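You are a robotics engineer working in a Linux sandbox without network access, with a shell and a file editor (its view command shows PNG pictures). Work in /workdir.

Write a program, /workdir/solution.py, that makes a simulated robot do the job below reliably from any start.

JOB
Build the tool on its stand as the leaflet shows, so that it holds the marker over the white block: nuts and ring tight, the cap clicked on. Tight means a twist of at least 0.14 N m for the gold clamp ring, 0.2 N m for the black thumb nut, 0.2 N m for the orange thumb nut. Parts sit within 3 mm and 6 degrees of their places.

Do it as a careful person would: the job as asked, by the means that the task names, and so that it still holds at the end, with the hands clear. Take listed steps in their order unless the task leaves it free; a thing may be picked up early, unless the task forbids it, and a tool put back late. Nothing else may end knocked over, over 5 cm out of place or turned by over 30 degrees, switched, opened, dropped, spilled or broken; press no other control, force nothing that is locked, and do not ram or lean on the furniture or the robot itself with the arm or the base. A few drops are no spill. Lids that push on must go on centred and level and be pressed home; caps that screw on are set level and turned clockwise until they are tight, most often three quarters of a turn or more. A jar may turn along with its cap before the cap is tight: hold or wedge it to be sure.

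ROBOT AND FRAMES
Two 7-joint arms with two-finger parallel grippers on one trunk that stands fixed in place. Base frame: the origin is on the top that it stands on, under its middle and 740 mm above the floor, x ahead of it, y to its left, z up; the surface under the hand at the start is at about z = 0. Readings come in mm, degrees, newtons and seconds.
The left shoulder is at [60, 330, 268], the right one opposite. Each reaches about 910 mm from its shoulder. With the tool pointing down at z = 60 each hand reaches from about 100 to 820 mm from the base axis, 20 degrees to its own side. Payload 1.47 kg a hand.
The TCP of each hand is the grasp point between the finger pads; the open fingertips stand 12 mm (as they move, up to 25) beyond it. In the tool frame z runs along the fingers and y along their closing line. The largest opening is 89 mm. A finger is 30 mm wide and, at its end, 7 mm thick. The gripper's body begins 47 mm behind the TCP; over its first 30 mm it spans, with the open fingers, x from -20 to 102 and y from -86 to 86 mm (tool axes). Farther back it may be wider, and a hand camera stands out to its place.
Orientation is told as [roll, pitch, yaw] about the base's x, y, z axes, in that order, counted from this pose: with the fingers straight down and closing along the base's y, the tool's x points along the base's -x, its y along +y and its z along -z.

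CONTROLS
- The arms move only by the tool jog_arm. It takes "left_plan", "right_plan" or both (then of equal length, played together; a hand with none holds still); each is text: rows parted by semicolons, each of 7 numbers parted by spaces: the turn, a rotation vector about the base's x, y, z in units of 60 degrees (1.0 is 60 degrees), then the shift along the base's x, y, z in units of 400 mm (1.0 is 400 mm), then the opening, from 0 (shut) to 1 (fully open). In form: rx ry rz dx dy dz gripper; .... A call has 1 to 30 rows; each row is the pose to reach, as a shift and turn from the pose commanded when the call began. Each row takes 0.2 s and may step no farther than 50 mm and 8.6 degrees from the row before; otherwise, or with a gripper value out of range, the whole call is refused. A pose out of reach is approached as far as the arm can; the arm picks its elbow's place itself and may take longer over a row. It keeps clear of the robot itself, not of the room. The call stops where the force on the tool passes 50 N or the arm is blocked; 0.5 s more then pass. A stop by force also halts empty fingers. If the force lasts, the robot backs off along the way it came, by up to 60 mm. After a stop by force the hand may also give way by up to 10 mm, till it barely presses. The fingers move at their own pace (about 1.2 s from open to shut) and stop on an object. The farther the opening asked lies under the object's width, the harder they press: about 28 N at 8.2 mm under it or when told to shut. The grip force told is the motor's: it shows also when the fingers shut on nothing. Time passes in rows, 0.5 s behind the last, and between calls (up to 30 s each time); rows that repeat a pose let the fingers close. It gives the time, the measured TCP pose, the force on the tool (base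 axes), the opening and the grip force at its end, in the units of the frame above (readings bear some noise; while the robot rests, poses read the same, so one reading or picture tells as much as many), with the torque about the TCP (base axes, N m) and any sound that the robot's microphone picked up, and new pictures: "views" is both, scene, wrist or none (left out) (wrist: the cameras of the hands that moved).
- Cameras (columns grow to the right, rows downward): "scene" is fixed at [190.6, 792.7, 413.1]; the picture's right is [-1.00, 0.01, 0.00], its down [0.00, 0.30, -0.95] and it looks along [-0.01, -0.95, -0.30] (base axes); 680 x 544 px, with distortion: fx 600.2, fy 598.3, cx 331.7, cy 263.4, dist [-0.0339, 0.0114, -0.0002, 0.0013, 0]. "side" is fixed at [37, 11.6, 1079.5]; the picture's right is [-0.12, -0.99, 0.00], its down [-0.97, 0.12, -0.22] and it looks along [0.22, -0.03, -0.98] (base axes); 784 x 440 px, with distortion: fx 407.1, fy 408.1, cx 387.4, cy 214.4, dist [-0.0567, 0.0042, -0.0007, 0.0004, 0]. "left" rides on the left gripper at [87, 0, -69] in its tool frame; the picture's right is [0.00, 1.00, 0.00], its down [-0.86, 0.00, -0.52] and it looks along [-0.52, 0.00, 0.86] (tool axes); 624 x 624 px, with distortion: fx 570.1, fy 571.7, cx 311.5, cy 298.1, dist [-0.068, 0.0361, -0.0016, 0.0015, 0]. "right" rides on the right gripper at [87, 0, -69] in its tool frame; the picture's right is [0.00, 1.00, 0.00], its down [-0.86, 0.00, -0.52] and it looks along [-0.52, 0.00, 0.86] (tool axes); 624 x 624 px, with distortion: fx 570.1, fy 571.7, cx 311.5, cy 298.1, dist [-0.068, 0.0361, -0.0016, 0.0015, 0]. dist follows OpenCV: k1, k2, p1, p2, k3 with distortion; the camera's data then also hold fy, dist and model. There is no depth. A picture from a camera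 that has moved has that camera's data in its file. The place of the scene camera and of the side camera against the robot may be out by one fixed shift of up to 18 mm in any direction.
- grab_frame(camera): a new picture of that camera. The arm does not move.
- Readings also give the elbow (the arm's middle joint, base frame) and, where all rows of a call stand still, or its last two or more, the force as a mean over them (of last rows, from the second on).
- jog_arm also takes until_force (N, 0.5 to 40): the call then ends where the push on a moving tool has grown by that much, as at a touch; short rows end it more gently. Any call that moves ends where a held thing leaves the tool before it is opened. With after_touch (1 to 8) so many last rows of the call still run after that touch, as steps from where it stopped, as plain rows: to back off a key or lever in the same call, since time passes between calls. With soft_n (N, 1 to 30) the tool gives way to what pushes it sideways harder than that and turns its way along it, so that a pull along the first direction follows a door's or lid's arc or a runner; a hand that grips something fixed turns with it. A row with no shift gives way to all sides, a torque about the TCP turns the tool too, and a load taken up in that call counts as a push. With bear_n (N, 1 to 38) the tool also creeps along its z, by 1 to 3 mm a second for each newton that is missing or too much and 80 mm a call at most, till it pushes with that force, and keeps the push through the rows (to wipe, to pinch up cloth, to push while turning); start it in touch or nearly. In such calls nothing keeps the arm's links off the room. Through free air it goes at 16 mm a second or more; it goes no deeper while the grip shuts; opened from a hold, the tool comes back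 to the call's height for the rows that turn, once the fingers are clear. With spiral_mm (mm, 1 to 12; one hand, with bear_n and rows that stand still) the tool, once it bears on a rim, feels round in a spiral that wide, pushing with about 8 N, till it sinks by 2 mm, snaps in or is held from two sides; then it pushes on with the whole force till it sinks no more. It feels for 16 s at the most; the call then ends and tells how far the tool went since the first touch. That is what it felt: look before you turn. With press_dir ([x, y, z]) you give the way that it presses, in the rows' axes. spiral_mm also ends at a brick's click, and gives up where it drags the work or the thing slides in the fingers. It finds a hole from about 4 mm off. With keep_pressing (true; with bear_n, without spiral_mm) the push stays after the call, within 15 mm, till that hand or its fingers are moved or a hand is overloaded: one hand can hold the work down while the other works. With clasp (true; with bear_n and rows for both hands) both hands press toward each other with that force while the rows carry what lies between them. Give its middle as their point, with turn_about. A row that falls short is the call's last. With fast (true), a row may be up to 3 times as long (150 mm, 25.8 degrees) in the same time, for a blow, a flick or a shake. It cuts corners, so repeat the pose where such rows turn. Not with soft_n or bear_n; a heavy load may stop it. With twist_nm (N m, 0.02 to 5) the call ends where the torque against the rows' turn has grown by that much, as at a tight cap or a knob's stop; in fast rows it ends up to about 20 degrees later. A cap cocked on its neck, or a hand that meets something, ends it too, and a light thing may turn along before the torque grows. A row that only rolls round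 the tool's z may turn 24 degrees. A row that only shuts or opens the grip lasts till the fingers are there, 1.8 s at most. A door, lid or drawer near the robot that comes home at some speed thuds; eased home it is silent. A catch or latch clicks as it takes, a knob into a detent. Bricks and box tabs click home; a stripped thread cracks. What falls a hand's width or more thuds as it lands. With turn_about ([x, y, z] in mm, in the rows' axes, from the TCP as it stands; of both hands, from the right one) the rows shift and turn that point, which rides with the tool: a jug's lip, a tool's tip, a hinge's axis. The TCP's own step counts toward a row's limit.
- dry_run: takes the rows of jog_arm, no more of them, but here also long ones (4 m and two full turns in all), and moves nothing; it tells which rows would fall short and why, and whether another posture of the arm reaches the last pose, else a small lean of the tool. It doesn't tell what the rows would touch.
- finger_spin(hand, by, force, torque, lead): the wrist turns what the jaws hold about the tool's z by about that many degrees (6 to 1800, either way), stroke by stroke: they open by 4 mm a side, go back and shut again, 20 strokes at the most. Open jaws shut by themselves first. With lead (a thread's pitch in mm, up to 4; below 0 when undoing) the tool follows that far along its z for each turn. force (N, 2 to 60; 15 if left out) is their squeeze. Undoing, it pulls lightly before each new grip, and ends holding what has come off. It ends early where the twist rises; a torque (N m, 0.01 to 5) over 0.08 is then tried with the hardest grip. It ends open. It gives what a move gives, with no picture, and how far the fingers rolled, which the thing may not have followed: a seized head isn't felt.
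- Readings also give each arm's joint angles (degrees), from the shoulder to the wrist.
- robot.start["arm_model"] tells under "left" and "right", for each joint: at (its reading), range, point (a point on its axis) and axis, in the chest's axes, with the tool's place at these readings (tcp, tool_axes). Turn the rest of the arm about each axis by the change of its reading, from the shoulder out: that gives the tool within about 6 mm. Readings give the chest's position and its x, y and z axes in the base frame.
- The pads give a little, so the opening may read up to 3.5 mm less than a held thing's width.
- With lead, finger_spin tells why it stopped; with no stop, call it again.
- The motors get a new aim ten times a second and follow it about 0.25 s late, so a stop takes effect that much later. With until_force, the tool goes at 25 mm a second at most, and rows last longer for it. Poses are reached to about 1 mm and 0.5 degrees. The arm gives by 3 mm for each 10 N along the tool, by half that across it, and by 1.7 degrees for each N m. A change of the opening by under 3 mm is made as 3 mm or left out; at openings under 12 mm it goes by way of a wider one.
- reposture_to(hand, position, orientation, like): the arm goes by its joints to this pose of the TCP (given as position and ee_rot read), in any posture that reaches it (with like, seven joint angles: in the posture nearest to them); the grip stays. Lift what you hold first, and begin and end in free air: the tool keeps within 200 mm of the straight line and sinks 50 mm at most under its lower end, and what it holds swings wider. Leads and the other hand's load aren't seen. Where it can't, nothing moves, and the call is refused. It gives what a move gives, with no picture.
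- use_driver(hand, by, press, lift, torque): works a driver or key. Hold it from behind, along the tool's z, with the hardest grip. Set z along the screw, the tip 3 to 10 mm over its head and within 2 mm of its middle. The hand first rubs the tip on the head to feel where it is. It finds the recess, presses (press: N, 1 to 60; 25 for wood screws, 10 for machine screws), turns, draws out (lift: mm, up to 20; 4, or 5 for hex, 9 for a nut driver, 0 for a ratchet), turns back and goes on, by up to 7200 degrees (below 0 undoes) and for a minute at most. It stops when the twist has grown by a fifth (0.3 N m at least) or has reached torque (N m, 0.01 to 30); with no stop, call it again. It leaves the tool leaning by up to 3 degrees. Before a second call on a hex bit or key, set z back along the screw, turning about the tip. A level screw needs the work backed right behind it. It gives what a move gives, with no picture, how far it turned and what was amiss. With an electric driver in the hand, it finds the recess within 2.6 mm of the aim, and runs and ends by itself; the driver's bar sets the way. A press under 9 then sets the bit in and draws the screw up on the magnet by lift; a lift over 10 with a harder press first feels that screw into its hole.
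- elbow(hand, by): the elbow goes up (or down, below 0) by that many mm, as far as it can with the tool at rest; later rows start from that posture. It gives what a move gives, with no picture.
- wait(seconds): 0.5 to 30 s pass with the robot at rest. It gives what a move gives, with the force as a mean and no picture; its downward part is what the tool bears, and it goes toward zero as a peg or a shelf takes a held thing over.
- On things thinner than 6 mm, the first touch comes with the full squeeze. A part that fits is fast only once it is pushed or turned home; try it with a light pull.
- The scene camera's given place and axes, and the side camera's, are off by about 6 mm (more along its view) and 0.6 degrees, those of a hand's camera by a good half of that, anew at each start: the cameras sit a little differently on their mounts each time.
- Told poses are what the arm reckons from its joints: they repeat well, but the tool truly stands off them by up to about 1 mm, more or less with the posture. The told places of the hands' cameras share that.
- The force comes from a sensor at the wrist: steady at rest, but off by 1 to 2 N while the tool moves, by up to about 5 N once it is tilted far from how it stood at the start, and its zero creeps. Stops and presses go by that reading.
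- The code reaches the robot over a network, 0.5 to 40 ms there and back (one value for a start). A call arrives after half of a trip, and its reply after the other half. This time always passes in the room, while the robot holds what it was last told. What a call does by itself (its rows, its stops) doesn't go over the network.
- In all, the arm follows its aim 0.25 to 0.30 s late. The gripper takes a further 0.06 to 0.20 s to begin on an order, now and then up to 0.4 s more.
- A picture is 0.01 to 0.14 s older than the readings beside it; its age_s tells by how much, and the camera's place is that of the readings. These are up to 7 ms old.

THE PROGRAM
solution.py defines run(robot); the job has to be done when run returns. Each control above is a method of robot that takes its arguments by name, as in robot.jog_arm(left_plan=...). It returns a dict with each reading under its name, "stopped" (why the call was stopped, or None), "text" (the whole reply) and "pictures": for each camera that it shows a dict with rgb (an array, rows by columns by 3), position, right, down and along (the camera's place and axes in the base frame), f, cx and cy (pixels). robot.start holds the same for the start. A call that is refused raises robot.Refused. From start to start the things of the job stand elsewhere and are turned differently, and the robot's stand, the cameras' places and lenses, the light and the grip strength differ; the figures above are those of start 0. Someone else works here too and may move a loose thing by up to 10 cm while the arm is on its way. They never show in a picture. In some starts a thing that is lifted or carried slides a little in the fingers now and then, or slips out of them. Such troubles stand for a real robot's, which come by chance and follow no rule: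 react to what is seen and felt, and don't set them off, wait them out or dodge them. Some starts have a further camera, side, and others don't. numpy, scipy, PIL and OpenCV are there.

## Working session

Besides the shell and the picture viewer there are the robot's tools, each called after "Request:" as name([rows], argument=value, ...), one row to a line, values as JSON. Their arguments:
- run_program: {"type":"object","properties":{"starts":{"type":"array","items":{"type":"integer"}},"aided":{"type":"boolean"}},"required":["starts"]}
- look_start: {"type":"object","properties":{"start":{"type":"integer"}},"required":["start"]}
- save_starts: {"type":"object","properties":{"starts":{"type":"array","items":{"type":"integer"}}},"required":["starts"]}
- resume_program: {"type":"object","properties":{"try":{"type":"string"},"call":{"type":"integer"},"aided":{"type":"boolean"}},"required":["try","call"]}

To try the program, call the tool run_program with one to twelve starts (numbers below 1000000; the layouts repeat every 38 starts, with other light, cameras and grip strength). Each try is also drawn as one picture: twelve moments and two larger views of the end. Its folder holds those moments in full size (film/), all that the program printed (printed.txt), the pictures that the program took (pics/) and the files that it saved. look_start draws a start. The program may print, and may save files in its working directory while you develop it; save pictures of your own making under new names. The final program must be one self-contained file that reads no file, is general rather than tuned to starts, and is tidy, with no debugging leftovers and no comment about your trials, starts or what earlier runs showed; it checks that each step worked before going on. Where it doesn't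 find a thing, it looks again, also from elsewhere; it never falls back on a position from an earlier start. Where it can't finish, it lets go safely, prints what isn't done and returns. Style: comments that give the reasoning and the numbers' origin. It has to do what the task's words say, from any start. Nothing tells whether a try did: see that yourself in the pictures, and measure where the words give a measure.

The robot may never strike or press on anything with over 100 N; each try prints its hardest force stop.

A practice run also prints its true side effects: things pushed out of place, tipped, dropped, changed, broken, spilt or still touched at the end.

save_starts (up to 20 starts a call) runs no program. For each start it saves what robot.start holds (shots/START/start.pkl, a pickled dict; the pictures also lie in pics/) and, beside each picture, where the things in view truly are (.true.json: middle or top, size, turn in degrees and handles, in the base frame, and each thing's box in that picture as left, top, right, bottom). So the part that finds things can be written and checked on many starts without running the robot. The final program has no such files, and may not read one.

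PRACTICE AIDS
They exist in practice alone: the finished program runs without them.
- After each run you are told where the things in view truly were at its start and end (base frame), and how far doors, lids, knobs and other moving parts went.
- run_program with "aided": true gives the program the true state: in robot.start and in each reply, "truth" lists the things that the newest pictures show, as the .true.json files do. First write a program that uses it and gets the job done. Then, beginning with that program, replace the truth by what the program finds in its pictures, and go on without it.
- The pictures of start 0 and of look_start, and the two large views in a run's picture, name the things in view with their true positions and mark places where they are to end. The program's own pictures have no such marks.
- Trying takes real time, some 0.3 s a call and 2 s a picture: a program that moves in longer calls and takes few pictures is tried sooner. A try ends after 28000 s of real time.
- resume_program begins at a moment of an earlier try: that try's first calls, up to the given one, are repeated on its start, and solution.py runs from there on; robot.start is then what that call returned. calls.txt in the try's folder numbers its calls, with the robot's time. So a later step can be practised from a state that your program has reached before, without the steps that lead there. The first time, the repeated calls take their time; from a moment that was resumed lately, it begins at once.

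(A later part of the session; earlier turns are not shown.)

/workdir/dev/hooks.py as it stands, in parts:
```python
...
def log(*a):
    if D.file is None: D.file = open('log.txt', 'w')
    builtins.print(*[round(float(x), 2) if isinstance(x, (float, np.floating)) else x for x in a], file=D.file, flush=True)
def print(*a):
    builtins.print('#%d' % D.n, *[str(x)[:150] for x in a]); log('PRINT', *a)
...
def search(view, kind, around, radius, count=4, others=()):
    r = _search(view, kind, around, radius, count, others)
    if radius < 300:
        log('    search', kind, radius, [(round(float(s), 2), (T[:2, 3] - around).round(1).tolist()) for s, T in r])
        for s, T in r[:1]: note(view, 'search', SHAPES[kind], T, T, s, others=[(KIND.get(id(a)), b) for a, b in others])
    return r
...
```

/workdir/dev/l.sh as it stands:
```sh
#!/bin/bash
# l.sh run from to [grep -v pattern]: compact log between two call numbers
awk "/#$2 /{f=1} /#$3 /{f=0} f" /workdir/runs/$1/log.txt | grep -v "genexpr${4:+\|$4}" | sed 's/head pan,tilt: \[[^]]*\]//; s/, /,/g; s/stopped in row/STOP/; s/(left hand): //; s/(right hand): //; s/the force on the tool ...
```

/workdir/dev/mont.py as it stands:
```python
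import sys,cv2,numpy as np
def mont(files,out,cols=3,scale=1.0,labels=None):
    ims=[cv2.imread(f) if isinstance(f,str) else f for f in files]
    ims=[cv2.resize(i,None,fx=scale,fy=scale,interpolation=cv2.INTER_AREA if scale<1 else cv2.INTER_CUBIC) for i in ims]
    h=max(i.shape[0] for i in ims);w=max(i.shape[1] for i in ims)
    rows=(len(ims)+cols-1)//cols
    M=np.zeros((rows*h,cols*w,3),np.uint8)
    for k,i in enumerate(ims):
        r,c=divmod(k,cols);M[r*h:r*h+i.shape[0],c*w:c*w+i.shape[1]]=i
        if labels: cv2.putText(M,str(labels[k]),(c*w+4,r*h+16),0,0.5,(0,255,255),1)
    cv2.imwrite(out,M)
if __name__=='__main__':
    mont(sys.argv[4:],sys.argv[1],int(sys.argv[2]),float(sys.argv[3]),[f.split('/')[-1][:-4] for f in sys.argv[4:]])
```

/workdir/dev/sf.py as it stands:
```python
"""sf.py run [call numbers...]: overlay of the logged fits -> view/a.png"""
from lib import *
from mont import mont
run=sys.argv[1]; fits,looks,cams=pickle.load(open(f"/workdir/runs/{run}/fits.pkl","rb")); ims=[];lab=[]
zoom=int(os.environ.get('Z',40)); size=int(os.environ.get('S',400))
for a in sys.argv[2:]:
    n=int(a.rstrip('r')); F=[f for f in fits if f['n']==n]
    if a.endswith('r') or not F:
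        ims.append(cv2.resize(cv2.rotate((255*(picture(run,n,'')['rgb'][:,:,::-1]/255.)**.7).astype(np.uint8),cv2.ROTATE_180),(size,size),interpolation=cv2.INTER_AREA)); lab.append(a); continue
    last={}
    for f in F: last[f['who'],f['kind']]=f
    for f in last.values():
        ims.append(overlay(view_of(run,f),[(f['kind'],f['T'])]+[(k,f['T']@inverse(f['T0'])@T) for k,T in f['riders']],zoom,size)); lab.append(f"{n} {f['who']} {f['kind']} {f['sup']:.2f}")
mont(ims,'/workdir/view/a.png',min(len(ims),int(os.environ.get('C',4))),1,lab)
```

```bash
cd /workdir; S=500 C=3 Z=40 python dev/sf.py 042_start44 671r 685r 699r 717r 796r 799r; W=170 dev/l.sh 042_start44 699 785 | grep -v "    fit"
```

```text
  #699 look left
    polish sits spring 0.83 [304.2 87.3 140.4 y-90.0 t0.0] -> [303.4 88.5 140.4 y-90.0 t0.0]
STEP 12 plate at call 699
  PLAN plate cost 2.0 (0.2s) left pick 1.7 pitch 0 graze False open 64 thing [143.5 -7.5 -0.0 y-156.8 t0.0] spot None
  #700 t1175/1521 jog l 2  [306.5,82.6,298.3] [-0.1,0.1,119.7] F [0.8,0.4,-0.9] w 63.9 0.1
  #701 t1178/1523 rep l 1  [143.6,-7.2,140.9] [0.0,0.1,-157.0] F [1.4,0.5,-0.8] w 63.9 0.0
  #702 look left
  #703 t1180/1525 jog l 4  [142.8,-8.4,37.9] [-0.1,0.1,-157.0] F [0.9,0.5,-0.5] w 63.9 0.0
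  #704 look left
  #705 t1180/1526 jog l 2  [142.8,-8.4,38.1] [0.0,0.1,-157.0] F [1.0,0.8,-0.4] w 63.9 0.1
  #706 t1182/1527 jog l 3 {'until_force': 8} [143.2,-8.8,26.3] [0.0,0.1,-157.0] F [1.3,0.3,-0.5] w 63.9 0.1
  #707 t1184/1529 jog l 2  [143.2,-8.8,26.3] [0.0,0.1,-157.0] F [0.7,0.2,-0.5] w 48.1 28.2
  #708 look left
  #709 t1186/1532 jog l 6  [143.3,-8.4,141.4] [-0.1,0.1,-157.0] F [1.0,0.3,-1.0] w 48.1 27.4
 > install plate
  #710 t1187/1533 jog l 3  [143.6,-8.6,181.8] [0.0,0.1,-157.0] F [0.8,0.5,-0.9] w 48.1 28.3
  #711 t1188/1535 rep l 1  [290.1,97.0,262.0] [0.1,0.0,-90.0] F [1.2,0.3,-1.0] w 48.1 28.2
  #712 look left
 > lower plate
  #713 t1190/1538 jog l 2  [289.7,97.8,237.9] [0.0,-0.5,-90.1] F [1.1,0.4,-0.8] w 48.1 27.3
  #714 t1195/1544 jog l 23 {'until_force': 6} [290.4,97.7,208.4] [0.0,-0.5,-90.1] F [0.9,0.2,-0.1] w 48.1 28.2 STOP 23 force
  #715 t1196/1545 jog l 2  [290.4,97.7,208.4] [0.0,-0.5,-90.1] F [1.3,0.5,-0.7] w 55.7 0.0
  #716 t1198/1546 jog l 4  [290.0,97.7,281.6] [0.0,-0.5,-90.1] F [1.0,0.3,-0.5] w 55.7 0.0
 > check plate
  #717 look left
STEP 13 orange nut at call 717
  PLAN orange nut cost 0.7 (1.2s) left pick 0.0 pitch 0 graze False open 42 thing [400.4 240.9 -0.0 y-11.1 t0.0] spot None
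  #718 t1200/1549 jog l 2  [290.0,97.7,281.4] [0.0,-0.5,-90.1] F [1.0,0.4,-0.8] w 41.6 0.1
  #719 t1204/1551 rep l 1  [400.7,240.3,145.7] [-0.1,-0.3,139.1] F [0.7,0.4,-0.4] w 41.6 0.1
  #720 look left
  #721 t1206/1553 jog l 4  [400.8,240.0,43.6] [-0.1,-0.3,139.1] F [1.2,0.4,-0.5] w 41.6 0.0
  #722 look left
  #723 t1206/1555 jog l 2  [400.8,240.1,43.7] [-0.2,-0.2,139.1] F [0.9,0.2,-0.7] w 41.6 0.0
  #724 t1208/1555 jog l 4 {'until_force': 8} [401.1,240.0,31.0] [-0.2,-0.3,139.1] F [1.3,0.4,-0.3] w 41.6 0.1
  #725 t1210/1557 jog l 2  [400.9,240.1,30.9] [-0.2,-0.3,139.1] F [0.7,0.3,-0.4] w 26.0 27.8
  #726 look left
  #727 t1211/1559 jog l 6  [401.0,239.9,146.7] [-0.1,-0.3,139.1] F [1.1,0.5,-0.8] w 25.3 28.2
 > install orange nut
  #728 t1215/1563 rep l 1  [290.1,108.0,265.6] [-0.2,-0.3,-105.2] F [1.1,0.6,-1.0] w 25.3 28.5
  #729 look left
 > lower orange nut
  #730 t1218/1567 jog l 8  [290.5,108.3,235.3] [-0.1,-0.2,-54.8] F [1.1,0.4,-0.8] w 25.3 27.8
  #731 t1220/1569 jog l 8 {'until_force': 6} [289.9,108.5,224.5] [-0.1,-0.2,-54.7] F [0.3,0.7,-0.3] w 25.3 28.1 STOP 8 force
  #732 t1224/1575 jog l 15 {'bear_n': 5} [290.1,108.3,224.2] [0.1,0.1,125.3] F [-2.0,2.9,5.8] w 25.3 28.1
  #733 t1225/1577 jog l 4  [290.1,108.4,224.2] [0.1,0.1,125.3] F [3.0,-1.9,-7.3] w 25.3 27.5
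  #734 t1226/1579 jog l 2  [290.1,108.3,224.2] [0.1,0.1,125.3] F [0.6,0.8,-1.2] w 25.3 27.2
  #735 t1227/1580 jog l 2  [290.1,108.3,224.2] [0.1,0.1,125.3] F [0.8,0.6,-0.5] w 34.5 0.0
  #736 t1228/1581 jog l 4  [290.3,108.4,285.4] [0.1,0.2,125.3] F [1.0,0.6,-0.6] w 34.5 0.0
 > tighten orange nut
  #737 t1231/1583 rep l 1  [290.2,108.9,265.2] [0.0,0.2,74.9] F [1.0,0.5,-1.0] w 34.5 0.0
  #738 look left
  #739 t1235/1586 jog l 13  [289.9,108.0,249.8] [-0.1,-0.2,165.2] F [0.7,0.5,-0.8] w 34.5 0.1
  #740 t1236/1587 jog l 7 {'until_force': 8} [289.5,108.2,224.8] [-0.1,-0.3,165.1] F [0.8,0.5,-0.9] w 34.5 0.1
  #741 t1238/1589 jog l 4  [289.5,108.2,225.2] [-0.1,-0.2,165.1] F [1.1,0.4,-0.6] w 26.0 27.3
  #742 t1241/1592 jog l 8 {'twist_nm': 0.1} [290.3,108.1,224.2] [0.0,-0.3,-15.5] F [4.0,0.1,-1.0] w 26.0 28.5
  #743 t1245/1596 jog l 11  [289.6,108.3,225.1] [0.2,-0.2,165.1] F [0.7,-0.7,-0.6] w 26.0 28.2
  #744 t1247/1599 jog l 8 {'twist_nm': 0.1} [290.3,108.1,224.3] [0.2,-0.1,-15.1] F [2.9,-0.4,-0.5] w 26.0 27.7
  #745 t1250/1602 jog l 11  [289.6,108.3,223.8] [-0.1,0.2,165.0] F [1.3,0.7,-0.6] w 26.0 28.0
  #746 t1253/1606 jog l 8 {'twist_nm': 0.1} [290.4,108.3,223.3] [0.0,-0.3,-15.2] F [3.6,-0.9,-0.7] w 26.0 27.7
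  #747 t1256/1609 jog l 11  [289.4,108.4,224.0] [0.1,-0.1,165.1] F [0.6,0.5,-0.3] w 26.0 28.0
  #748 t1259/1613 jog l 8 {'twist_nm': 0.1} [290.6,108.2,223.5] [0.1,-0.3,-15.3] F [3.3,-0.7,-0.7] w 26.0 28.4
  #749 t1263/1617 jog l 11  [289.3,108.3,222.8] [0.0,-0.2,165.2] F [1.2,2.5,-0.4] w 26.0 28.1
  #750 t1265/1622 jog l 8 {'twist_nm': 0.1} [290.5,108.2,222.5] [0.1,-0.3,-15.3] F [4.6,-1.2,-0.7] w 26.0 27.8
  #751 t1269/1626 jog l 11  [289.4,108.3,222.5] [-0.1,-0.2,165.1] F [1.0,0.6,-0.4] w 26.0 28.2
  #752 t1271/1630 jog l 8 {'twist_nm': 0.1} [290.3,108.1,222.0] [0.0,-0.3,-15.5] F [3.8,-0.6,-0.9] w 26.0 28.0
  #753 t1275/1633 jog l 11  [289.4,108.6,222.4] [0.1,0.0,165.2] F [1.0,1.9,-0.2] w 26.0 27.6
  #754 t1277/1637 jog l 8 {'twist_nm': 0.1} [290.5,108.2,221.8] [0.1,-0.2,-15.2] F [4.3,-0.5,-0.6] w 26.0 28.1
  #755 t1281/1640 jog l 11  [289.6,108.4,221.9] [0.0,-0.1,165.2] F [1.6,2.5,0.2] w 26.0 28.3
  #756 t1284/1644 jog l 8 {'twist_nm': 0.1} [290.4,108.2,221.3] [0.0,-0.1,-15.3] F [3.5,-0.5,-0.5] w 26.0 28.2
  #757 t1287/1648 jog l 11  [289.4,108.6,220.6] [-0.1,-0.2,165.0] F [1.3,1.1,-0.2] w 26.0 28.2
  #758 t1292/1657 jog l 23 {'twist_nm': 0.1} [290.4,108.3,220.1] [-0.1,-0.1,-14.9] F [4.1,-1.3,-0.8] w 26.0 28.4
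  #759 t1297/1661 jog l 11  [289.8,108.1,220.1] [0.0,-0.1,165.0] F [1.1,0.8,-0.7] w 26.0 28.1
  #760 t1302/1670 jog l 23 {'twist_nm': 0.1} [290.1,108.1,219.4] [0.0,-0.2,-15.1] F [3.7,-1.1,-0.8] w 26.0 27.7
  #761 t1306/1673 jog l 11  [289.9,108.3,220.2] [-0.1,-0.1,165.0] F [1.2,1.5,-0.1] w 26.0 28.4
  #762 t1311/1682 jog l 23 {'twist_nm': 0.1} [290.2,108.2,219.7] [0.0,-0.1,-14.8] F [0.8,0.1,-0.4] w 26.0 27.4
  #763 t1315/1685 jog l 11  [289.1,108.4,219.3] [-0.1,-0.1,164.9] F [0.7,0.8,-0.4] w 26.0 28.2
  #764 t1316/1687 jog l 23 {'twist_nm': 0.1} [289.1,108.5,219.3] [-0.1,-0.1,160.3] F [0.9,1.2,-0.1] w 26.0 28.3 STOP 3 the torque grew by the amount asked
  #765 t1318/1689 jog l 4  [289.4,108.3,219.2] [-0.1,-0.1,165.2] F [0.4,-0.3,-0.1] w 26.0 27.8
  #766 t1319/1690 jog l 2  [289.4,108.4,219.2] [-0.1,-0.1,162.5] F [0.4,0.2,-0.5] w 26.0 28.4
  #767 t1320/1692 jog l 2  [289.4,108.4,219.2] [-0.1,-0.1,159.5] F [0.9,0.8,0.1] w 26.0 27.5
  #768 t1321/1694 jog l 2  [289.4,108.4,219.2] [-0.1,-0.1,156.4] F [0.8,0.6,0.0] w 26.0 28.2
  #769 t1322/1695 jog l 2  [289.4,108.4,219.2] [-0.1,-0.1,153.7] F [0.5,0.7,-0.2] w 26.0 27.6
  #770 t1323/1696 jog l 2  [289.4,108.4,219.1] [-0.1,-0.1,150.5] F [0.7,0.8,-0.3] w 26.0 28.0
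  #771 t1324/1698 jog l 2  [289.4,108.5,219.1] [-0.1,-0.1,147.4] F [0.9,1.1,-0.4] w 26.0 27.7
  #772 t1325/1699 jog l 2  [289.4,108.5,219.1] [-0.1,-0.1,144.5] F [0.9,0.5,-0.5] w 26.0 28.6
  #773 t1326/1701 jog l 2  [289.4,108.5,219.1] [-0.1,-0.1,141.6] F [0.8,0.6,-0.3] w 26.0 27.6
  #774 t1327/1702 jog l 2  [289.4,108.6,219.1] [-0.1,-0.1,138.3] F [1.1,0.8,-0.4] w 25.5 28.1
  #775 t1328/1704 jog l 2  [289.4,108.7,219.1] [-0.1,0.0,135.3] F [0.9,1.0,-0.3] w 25.5 28.5
  #776 t1328/1705 jog l 2  [289.4,108.7,219.1] [-0.1,0.0,132.3] F [0.9,0.7,-0.2] w 25.3 28.4
  #777 t1329/1706 jog l 2  [289.4,108.7,219.1] [-0.1,0.0,129.6] F [0.9,0.4,-0.3] w 25.3 27.9
  #778 t1330/1708 jog l 2  [289.4,108.8,219.1] [-0.1,0.0,126.7] F [0.8,0.5,-0.3] w 25.3 27.5
  #779 t1331/1710 jog l 2  [289.4,108.8,219.1] [-0.1,0.0,123.8] F [0.8,0.5,-0.3] w 25.3 27.8
  #780 t1332/1711 jog l 2  [289.4,108.9,219.1] [-0.1,0.0,120.6] F [1.1,0.7,-0.3] w 25.5 27.9
  #781 t1333/1713 jog l 2  [289.4,108.9,219.1] [0.0,0.1,117.9] F [0.9,0.5,-0.4] w 25.5 28.2
  #782 t1334/1714 jog l 2  [289.4,108.9,219.0] [0.0,0.1,117.2] F [1.0,0.7,-0.5] w 33.6 0.2
  #783 t1336/1714 jog l 4  [289.5,108.5,285.1] [-0.1,0.1,117.2] F [1.1,0.9,-0.6] w 33.6 0.1
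 > check orange nut
  #784 look left
STEP 14 marker at call 784
  PLAN marker cost 0.6 (1.0s) left pick 0.0 pitch 0 graze False open 28 thing [437.6 -220.5 23.0 y-82.9 t0.0] spot None
```

View /workdir/view/a.png

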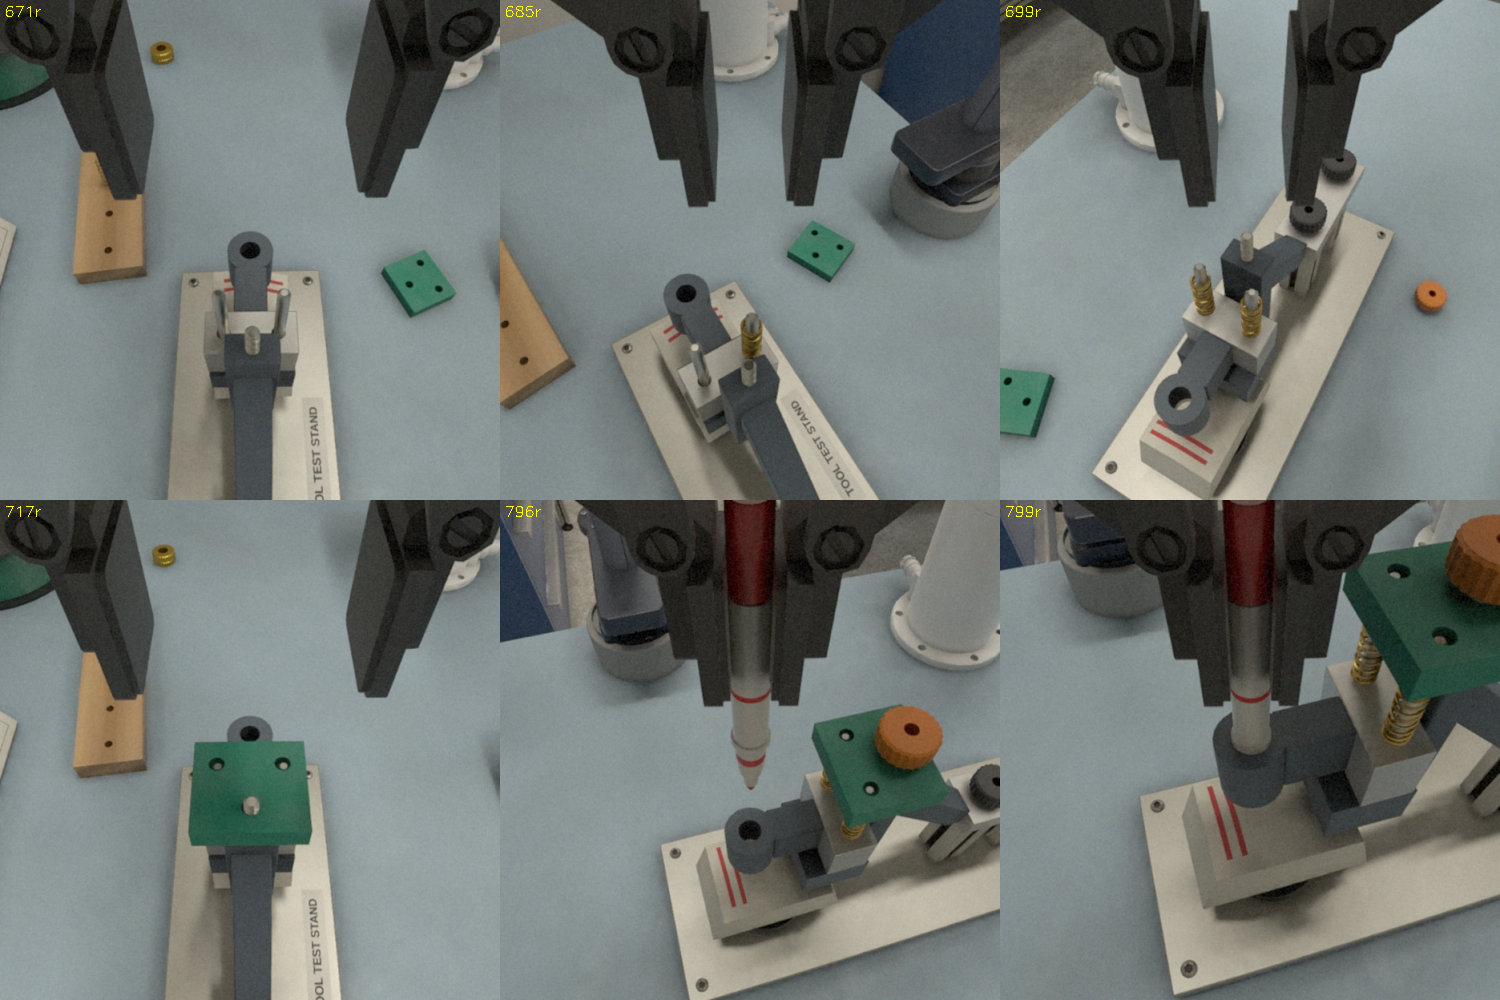

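```bash
cd /workdir; cat src/c_wander.py; grep -n "TOP_FACES" -A22 src/c_vision.py | head -120
```

```text
# ---------------------------------------------------------------- things in any pose

class Clues:
    """The edges in a view that the known things don't account for, when a kind of thing is sought near a point."""

    def __init__(self, view, known, kind, near):
        self.view, self.kind, self.blurs = view, kind, {}
        self.mask = view.open_mask.copy()
        for thing in known:
            # A part may lie on the stand or the rack, so their tops are left open.
            flat = thing.kind in ("stand", "rack")
            for skin in thing.shape.skins[flat:]:
                self.cover(carry(thing.pose, skin))
            if flat:
                pixels, depth = view.project(carry(thing.pose, thing.shape.rows[:, :3]))
                for pixel, far in zip(pixels[depth > 40], depth[depth > 40]):
                    cv2.circle(self.mask, pixel.astype(int), int(2.8 * view.focal[0] / far) + 1, 0, -1)
        self.field = (view.gold_field(4.5 * self.scale(near)) if kind == "spring" else view.field) * self.mask

    def cover(self, points):
        pixels, depth = self.view.project(points)
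        if (depth > 40).sum() > 2:
            outline = cv2.convexHull(pixels[depth > 40].astype(np.int32))
            cv2.fillConvexPoly(self.mask, outline, 0)
            cv2.polylines(self.mask, [outline], True, 0, 9)

    def scale(self, point):
        """Pixels to the millimetre at a point."""
        return self.view.focal[0] / max(self.view.project(point)[1], 40)

    def at(self, image, points):
        """An image's values at the points; 0 outside the picture."""
        pixels = self.view.project(points)[0]
        column, row = pixels.clip(0, self.view.size - 1).astype(int).T
        return image[row, column] * self.view.inside(pixels)

    def blurred(self, pixels):
        """The field spread by so many pixels, as two channels; a clear edge keeps the length 1."""
        key = round(max(pixels, 1) * 2) / 2
        if key not in self.blurs:
            field = cv2.GaussianBlur(np.dstack([self.field.real, self.field.imag]), (0, 0), key) * (0.5 + key)
            self.blurs[key] = (field / np.maximum(norm(field), 1)[..., None]).astype(np.float32)
        return self.blurs[key]

    def strangeness(self, points):
        """How much unexplained edge lies within 5 mm or so of each point, at half its worth where
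        the colour is wrong; and whether the view shows the point."""
        spread = 5 * self.view.focal[0] / self.view.eye[2]
        tint = coloured_like(self.view, self.kind, self.view.smooth) * self.mask
        edges, tint, free = (self.at(cv2.GaussianBlur(image.astype(np.float32), (0, 0), spread), points)
                             for image in (np.abs(self.field), tint, self.mask))
        return edges / (free + 0.1) * np.minimum(0.5 + 3 * tint, 1) * (free > 0.3), free > 0.3

    def drawing(self, shape, T):
        """The shape's edges that face this view at the pose T: points (own frame), and strokes that add up to 1."""
        eye = carry(inverse(T), self.view.eye)
        points = shape.outline(eye)
        keep = ~blocked(shape.solids, points, eye)
        world = carry(T, points[keep])
        step = self.view.project(world + shape.edges[keep, 3:6] @ T[:3, :3].T)[0] - self.view.project(world)[0]
        weight = shape.edges[keep, 7] * norm(step) + 1e-9
        return points[keep], -np.exp(2j * np.arctan2(step[:, 1], step[:, 0])) * weight / weight.sum()

    def agreement(self, drawing, poses, blur):
        """How well the picture bears a drawing out (0 to 1) at each of some nearly equal poses."""
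        points, strokes = drawing
        world = points @ poses[:, :3, :3].swapaxes(1, 2) + poses[:, None, :3, 3]
        field = cv2.remap(self.blurred(blur * self.scale(world[0, 0])), self.view.project(world)[0].astype(np.float32),
                          None, cv2.INTER_LINEAR)
        return field[..., 0] @ strokes.real + field[..., 1] @ strokes.imag


LONG = ("post", "rod", "spring", "marker", "cap")
DISCS = ("black nut", "orange nut", "ring")
EITHER_END = ("post", "rod", "spring")


def attitudes(kind, step):
    """The ways in which a fallen thing may be turned, about a step (degrees) apart.

    Long and round things may point anywhere; the broad ones land on their base, or lean on an edge.
    """
    if kind not in LONG + DISCS:
        leans = [pose()] + [pose(yaw=way, pitch=12) @ pose(yaw=-way) for way in range(0, 360, 90)]
        return [lean @ pose(yaw=yaw) for lean in leans for yaw in np.arange(0, 360, step)]
    found = [pose(yaw=yaw) for yaw in range(15, 90, 15) if kind == "post"]
    for tilt in np.linspace(0, 180, 2 * round(90 / step) + 1):
        if tilt < 90.1 or kind not in EITHER_END:
            count = max(round(360 * np.sin(np.radians(tilt)) / step), 1)
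            found += [pose(yaw=360 * k / count, pitch=tilt) for k in range(count)]
    return found


def centred(shape, T, point):
    """T moved so that the shape's middle is at the point."""
    return shifted(T, *(point - carry(T, shape.middle)))


def rough_poses(clues, kind, centre, count):
    """The likeliest poses near a point. For each attitude the drawing is slid over each view, and
    the scores are added up over a grid in space."""
    shape = SHAPES[kind]
    cell = max(1.0, shape.radius / 25)
    reach = int(min(shape.radius + 15, 55) / cell)
    size = fft.next_fast_len(2 * (reach + int(shape.radius / cell) + 2))
    across, up = np.arange(-reach, reach + 1) * cell, np.arange(max(centre[2] - 35, 2), centre[2] + 45, cell)
    grid = np.stack(np.meshgrid(centre[0] + across, centre[1] + across, up), -1).reshape(-1, 3)
    plans = []
    for clue in clues:
        middle, pitch = clue.view.project(centre)[0], cell * clue.scale(centre)
        axis = (np.arange(size) - size // 2) * pitch
        pixels = (np.dstack(np.meshgrid(axis, axis)) + middle).astype(np.float32)
        field = cv2.remap(clue.blurred(0.9 * pitch), pixels, None, cv2.INTER_LINEAR)
        column, row = ((clue.view.project(grid)[0] - middle) / pitch + size // 2).round().clip(0, size - 1).astype(int).T
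        plans.append((clue, middle, pitch, fft.fft2(field[..., 0] + 1j * field[..., 1]), row * size + column))
    found = []
    for attitude in attitudes(kind, np.degrees(3.2 * cell / shape.radius)):
        T, total = centred(shape, attitude, centre), 0
        for clue, middle, pitch, spectrum, index in plans:
            points, strokes = clue.drawing(shape, T)
            column, row = ((clue.view.project(carry(T, points))[0] - middle) / pitch).round().astype(int).T
            stamp = np.zeros((size, size), np.complex64)
            np.add.at(stamp, (row % size, column % size), strokes)
            total = total + fft.ifft2(spectrum * fft.fft2(stamp).conj()).real.ravel()[index]
        total[grid[:, 2] < centre[2] - carry(T, shape.skin)[:, 2].min() - 2 * cell] = -1     # sunk into the table
        found.append((total.max(), centred(shape, T, grid[total.argmax()])))
    kept = []
    for _, T in sorted(found, key=lambda f: -f[0]):
        if len(kept) < count and not any(alike(T, other, 8 + shape.radius / 3, 20) for other in kept):
            kept.append(T)
    return kept


def likeness(clues, shape, T):
    """How well all the views bear a pose out (0 to 1). What is hidden in a view doesn't count against it;
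    the square roots make a match in one view alone count for little."""
    roots = shown = 0
    for clue in clues:
        points, strokes = drawing = clue.drawing(shape, T)
        share = np.abs(strokes) @ clue.at(clue.mask, carry(T, points))
        roots += np.sqrt(share * max(clue.agreement(drawing, T[None], 0.7)[0], 0))
        shown += share
    return float(roots / max(shown, 0.7 * len(clues))) ** 2


def polish(clues, shape, T, free=(1, 1, 1, 1, 1, 1), blurs=(2, 1.4, 1, 0.7, 0.7)):
    """Climb to the pose that the views bear out best, by trials of shrinking size along and about
    the free ones of the base's axes. Returns its likeness and the pose."""
    trials = np.random.default_rng(0)
    for blur in blurs:
        drawings = [clue.drawing(shape, T) for clue in clues]
        for size in (1.0, 0.5, 0.25):
            twists = trials.normal(size=(120, 6)) * (trials.random((120, 6)) < 0.6) * size * blur * free
            twists[0] = 0
            poses = np.tile(T, (120, 1, 1))
            poses[:, :3, :3] = Rotation.from_rotvec(twists[:, 3:] / shape.radius).as_matrix() @ T[:3, :3]
            poses[:, :3, 3] = carry(T, shape.middle) + twists[:, :3] - poses[:, :3, :3] @ shape.middle
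            T = poses[sum(clue.agreement(drawing, poses, blur) for clue, drawing in zip(clues, drawings)).argmax()]
    return likeness(clues, shape, T), T


def best_pose(clues, kind, centre):
    """The pose near a point that fits a thing of this kind best, with its likeness."""
    found = [polish(clues, SHAPES[kind], T) for T in rough_poses(clues, kind, centre, 8)]
    return max((f for f in found if any(right_colour(clue.view, kind, f[1]) for clue in clues)),
               key=lambda f: f[0], default=(0.0, None))
221:TOP_FACES = {"stand": (12, 3.0, np.arange(-111, -68, 1.5)), "rack": (20, 2.5, np.arange(-150, -29, 2.5)),
222-             "easel": (3, 3.0, np.arange(-12, 13, 1.5)),
223-             "mount": (24.3, 1.5, [0]), "block": (35, 2.0, np.arange(0, 180, 6)),
224-             "post": (75, 1.0, np.arange(0, 90, 9)), "body": (13.8, 2.0, np.arange(0, 180, 4)),
225-             "black nut": (14.5, 1.0, [0]), "orange nut": (14.5, 1.0, [0]), "ring": (15, 1.0, [0]),
226-             "carriage": (29.7, 1.5, np.arange(0, 360, 7.5)), "plate": (11.9, 1.5, np.arange(0, 90, 6))}
227-# The turns that look alike to that search; the whole model then tells them apart.
228-LOOK_ALIKE = {"mount": range(0, 180, 20), "block": (0, 180), "body": (0, 180), "plate": (0, 90, 180, 270)}
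229-
230-
231-def top_face(kind):
232-    """The level edges of the top face, about their own middle; and that middle."""
233-    edges = SHAPES[kind].edges
234-    slack = 6 if kind == "block" else 1
235:    edges = edges[(np.abs(edges[:, 2] - TOP_FACES[kind][0]) < slack) & (np.abs(edges[:, 5]) < 0.5)]
236-    if kind == "mount":
237-        edges = edges[norm(edges[:, :2]) > 20]
238-    middle = (edges[:, :2].min(0) + edges[:, :2].max(0)) / 2
239-    return edges[:, :2] - middle, np.arctan2(edges[:, 4], edges[:, 3]), middle
240-
241-
242-def candidates(view, kind, around, radius, count):
243-    """The likeliest poses of a standing thing: its top face is slid over a plan of the picture."""
244:    height, pitch, yaws = TOP_FACES[kind]
245-    points, angles, middle = top_face(kind)
246-    size = fft.next_fast_len(int(2 * (radius + norm(points).max() + norm(middle)) / pitch))
247-    axis = (np.arange(size) - size // 2) * pitch
248-    x, y = np.meshgrid(around[0] + axis, around[1] + axis)
249-    pixels, depth = view.project(np.stack([x, y, np.full_like(x, height)], -1))
250-    pixels = pixels.astype(np.float32)
251-    valid = cv2.remap(view.open_mask, pixels, None, cv2.INTER_NEAREST) * (depth < 750)
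252-    if valid.sum() < 50:
253-        return []
254-    coarse = pitch * view.focal[0] / np.median(depth[valid > 0])
255-    source = cv2.GaussianBlur(view.smooth, (0, 0), 0.35 * coarse) if coarse > 1.3 else view.smooth
256-    plan = cv2.remap(source, pixels, None, cv2.INTER_LINEAR, borderMode=cv2.BORDER_REPLICATE)
257-    field = edge_field(plan * valid[..., None].astype(np.float32), 0.9)
258-    spectrum = fft.fft2((field * cv2.erode(valid, np.ones((9, 9), np.uint8))).astype(np.complex64))
259-    best, best_yaw = np.full((size, size), -1, np.float32), np.zeros((size, size))
260-    for yaw in yaws:
261-        column, row = (points @ pose(yaw=yaw)[:2, :2].T / pitch).round().astype(int).T
262-        stamp = np.zeros((size, size), np.complex64)
263-        np.add.at(stamp, (row, column), -np.exp(2j * (angles + np.radians(yaw))) / len(points))
264-        score = fft.ifft2(spectrum * fft.fft2(stamp).conj()).real
265-        best_yaw[score > best] = yaw
266-        best = np.maximum(best, score)
```

```bash
cd /workdir; cat > dev/t38.py <<'E'
"""slips: when they happened and how the part was found"""
import sys,re,glob
for f in sorted(sum((glob.glob('/workdir/runs/%s*/log.txt'%a) for a in sys.argv[1:]),[])):
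    L=open(f).read().split('\n'); run=f.split('/')[-2]
    for i,l in enumerate(L):
        if l.startswith('PRINT') and 'slipped' in l:
            calls=[x for x in L[:i] if re.match(r'  #\d+ t',x)]
            m=re.search(r"#(\d+) t(\d+)\S+ (\w+) (\w) \d+ (\{.*?\})? \[(.*?)\]",calls[-1])
            k=next((k for k in range(2,30) if re.search(r' w \S+ 0\.\d',calls[-k])),0); t0=re.search(r' t(\d+)',calls[-k+1])[1]
            found=next((x for x in L[i:] if 'FOUND' in x or x.startswith('STEP')),'none')
            print(run,'#'+m[1],l[10:].split(' slipped')[0].ljust(10),m[3],'calls since grip',k-2,'s',int(m[2])-int(t0),[round(x) for x in eval(m[6])],'thud' in calls[-1],found.strip()[:60].split('middle')[0])
E
python dev/t38.py 017 023 027 031 033 038 040 041 042 | sort -k3,3 -s
```

```text
033_start12 #408 black nut  jog calls since grip 1 s 1 [160, 172, 84] False FOUND black nut [136.1 199.7 0.0 y127.5 t0.0] 
041_start29 #285 black nut  jog calls since grip 1 s 0 [185, 296, 74] False FOUND black nut [132.6 304.4 -2.1 y124.7 t9.8] 
041_start34 #296 black nut  jog calls since grip 1 s 1 [190, 203, 78] False FOUND black nut [210.7 230.9 0.0 y147.4 t0.0] 
041_start35 #239 black nut  jog calls since grip 1 s 1 [129, 178, 74] False FOUND black nut [116.0 210.8 0.0 y147.4 t0.0] 
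041_start35 #262 black nut  rep calls since grip 4 s 9 [519, 332, 198] True FOUND black nut [628.9 360.1 14.3 y22.0 t180.0] 
042_start44 #224 black nut  jog calls since grip 1 s 2 [454, 198, 147] True FOUND black nut [453.4 199.5 0.0 y134.0 t0.0] 
031_start14 #145 body       jog calls since grip 1 s 2 [418, 196, 162] True FOUND body [437.1 268.1 0.0 y74.2 t0.0] 
033_start13 #215 body       jog calls since grip 1 s 1 [215, 510, 162] False FOUND body [207.3 472.0 4.6 y-90.0 t14.5] 
041_start37 #180 body       jog calls since grip 1 s 2 [470, 300, 162] False FOUND body [487.2 301.3 0.0 y-176.3 t0.0] 
041_start37 #199 body       jog calls since grip 1 s 1 [470, 300, 139] False FOUND body [485.3 300.7 0.0 y-176.0 t0.0] 
033_start13 #557 carriage   rep calls since grip 2 s 4 [280, 89, 235] True FOUND carriage [259.6 29.8 0.0 y-121.5 t0.0] 
042_start44 #602 carriage   jog calls since grip 1 s 2 [239, -164, 157] False FOUND carriage [160.3 -269.9 0.0 y-133.2 t0.0] 
027_start0 #50 mount      jog calls since grip 1 s 2 [282, -328, 139] False FOUND mount [265.2 -329.2 0.0 y158.3 t0.0] 
027_start0 #69 mount      jog calls since grip 1 s 2 [265, -330, 133] False FOUND mount [276.7 -325.3 0.0 y-22.0 t0.0] 
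031_start13 #40 mount      jog calls since grip 1 s 2 [153, -90, 138] False FOUND mount [146.4 -93.1 0.0 y-168.9 t0.0] 
033_start22 #54 mount      rep calls since grip 2 s 5 [246, -68, 138] True FOUND mount [265.0 62.2 12.0 y-178.9 t0.0] 
042_start72 #51 mount      jog calls since grip 1 s 2 [291, -78, 128] False FOUND mount [290.5 -78.8 0.0 y-143.7 t0.0] 
040_start19 #738 orange nut jog calls since grip 5 s 8 [395, 171, 80] False FOUND orange nut [405.2 131.7 12.9 y-123.3 t90.0] 
031_start14 #696 plate      jog calls since grip 1 s 2 [594, -196, 143] False FOUND plate [595.5 -189.4 0.0 y-124.5 t0.0] 
042_start72 #732 plate      rep calls since grip 3 s 5 [278, 96, 256] True _find(cell, thing); log('  FOUND', thing.kind, P(thing.pose)
027_start0 #138 post       rep calls since grip 2 s 4 [351, 116, 208] True FOUND post [365.9 22.7 12.4 y76.0 t90.0] 
031_start11 #106 post       rep calls since grip 2 s 5 [300, 112, 218] True FOUND post [310.6 122.7 12.0 y15.4 t0.0] 
041_start32 #141 post       rep calls since grip 2 s 6 [290, 189, 222] False FOUND post [108.7 -31.1 12.4 y-26.6 t90.0] 
041_start33 #242 post       rep calls since grip 2 s 4 [363, 62, 203] True FOUND post [369.4 63.6 0.0 y-126.4 t0.0] 
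041_start33 #280 post       jog calls since grip 1 s 1 [420, 315, 165] False FOUND post [422.8 312.5 12.4 y-116.4 t90.0] 
042_start73 #88 post       jog calls since grip 1 s 2 [447, 80, 187] False FOUND post [445.8 185.9 12.4 y-71.5 t90.0] 
027_start10 #623 ring       jog calls since grip 9 s 19 [290, -360, 238] False _find(cell, thing); log('  FOUND', thing.kind, P(thing.pose)
031_start14 #604 rod        rep calls since grip 2 s 5 [343, -153, 224] True FOUND rod [330.6 -213.3 3.0 y140.2 t90.0] 
042_start72 #587 rod        jog calls since grip 1 s 2 [402, -98, 220] False FOUND rod [498.4 -118.1 15.0 y142.9 t90.0] 
042_start72 #689 spring     jog calls since grip 1 s 2 [407, -187, 178] False FOUND spring [405.5 -191.8 20.0 y-97.1 t0.0] 
```

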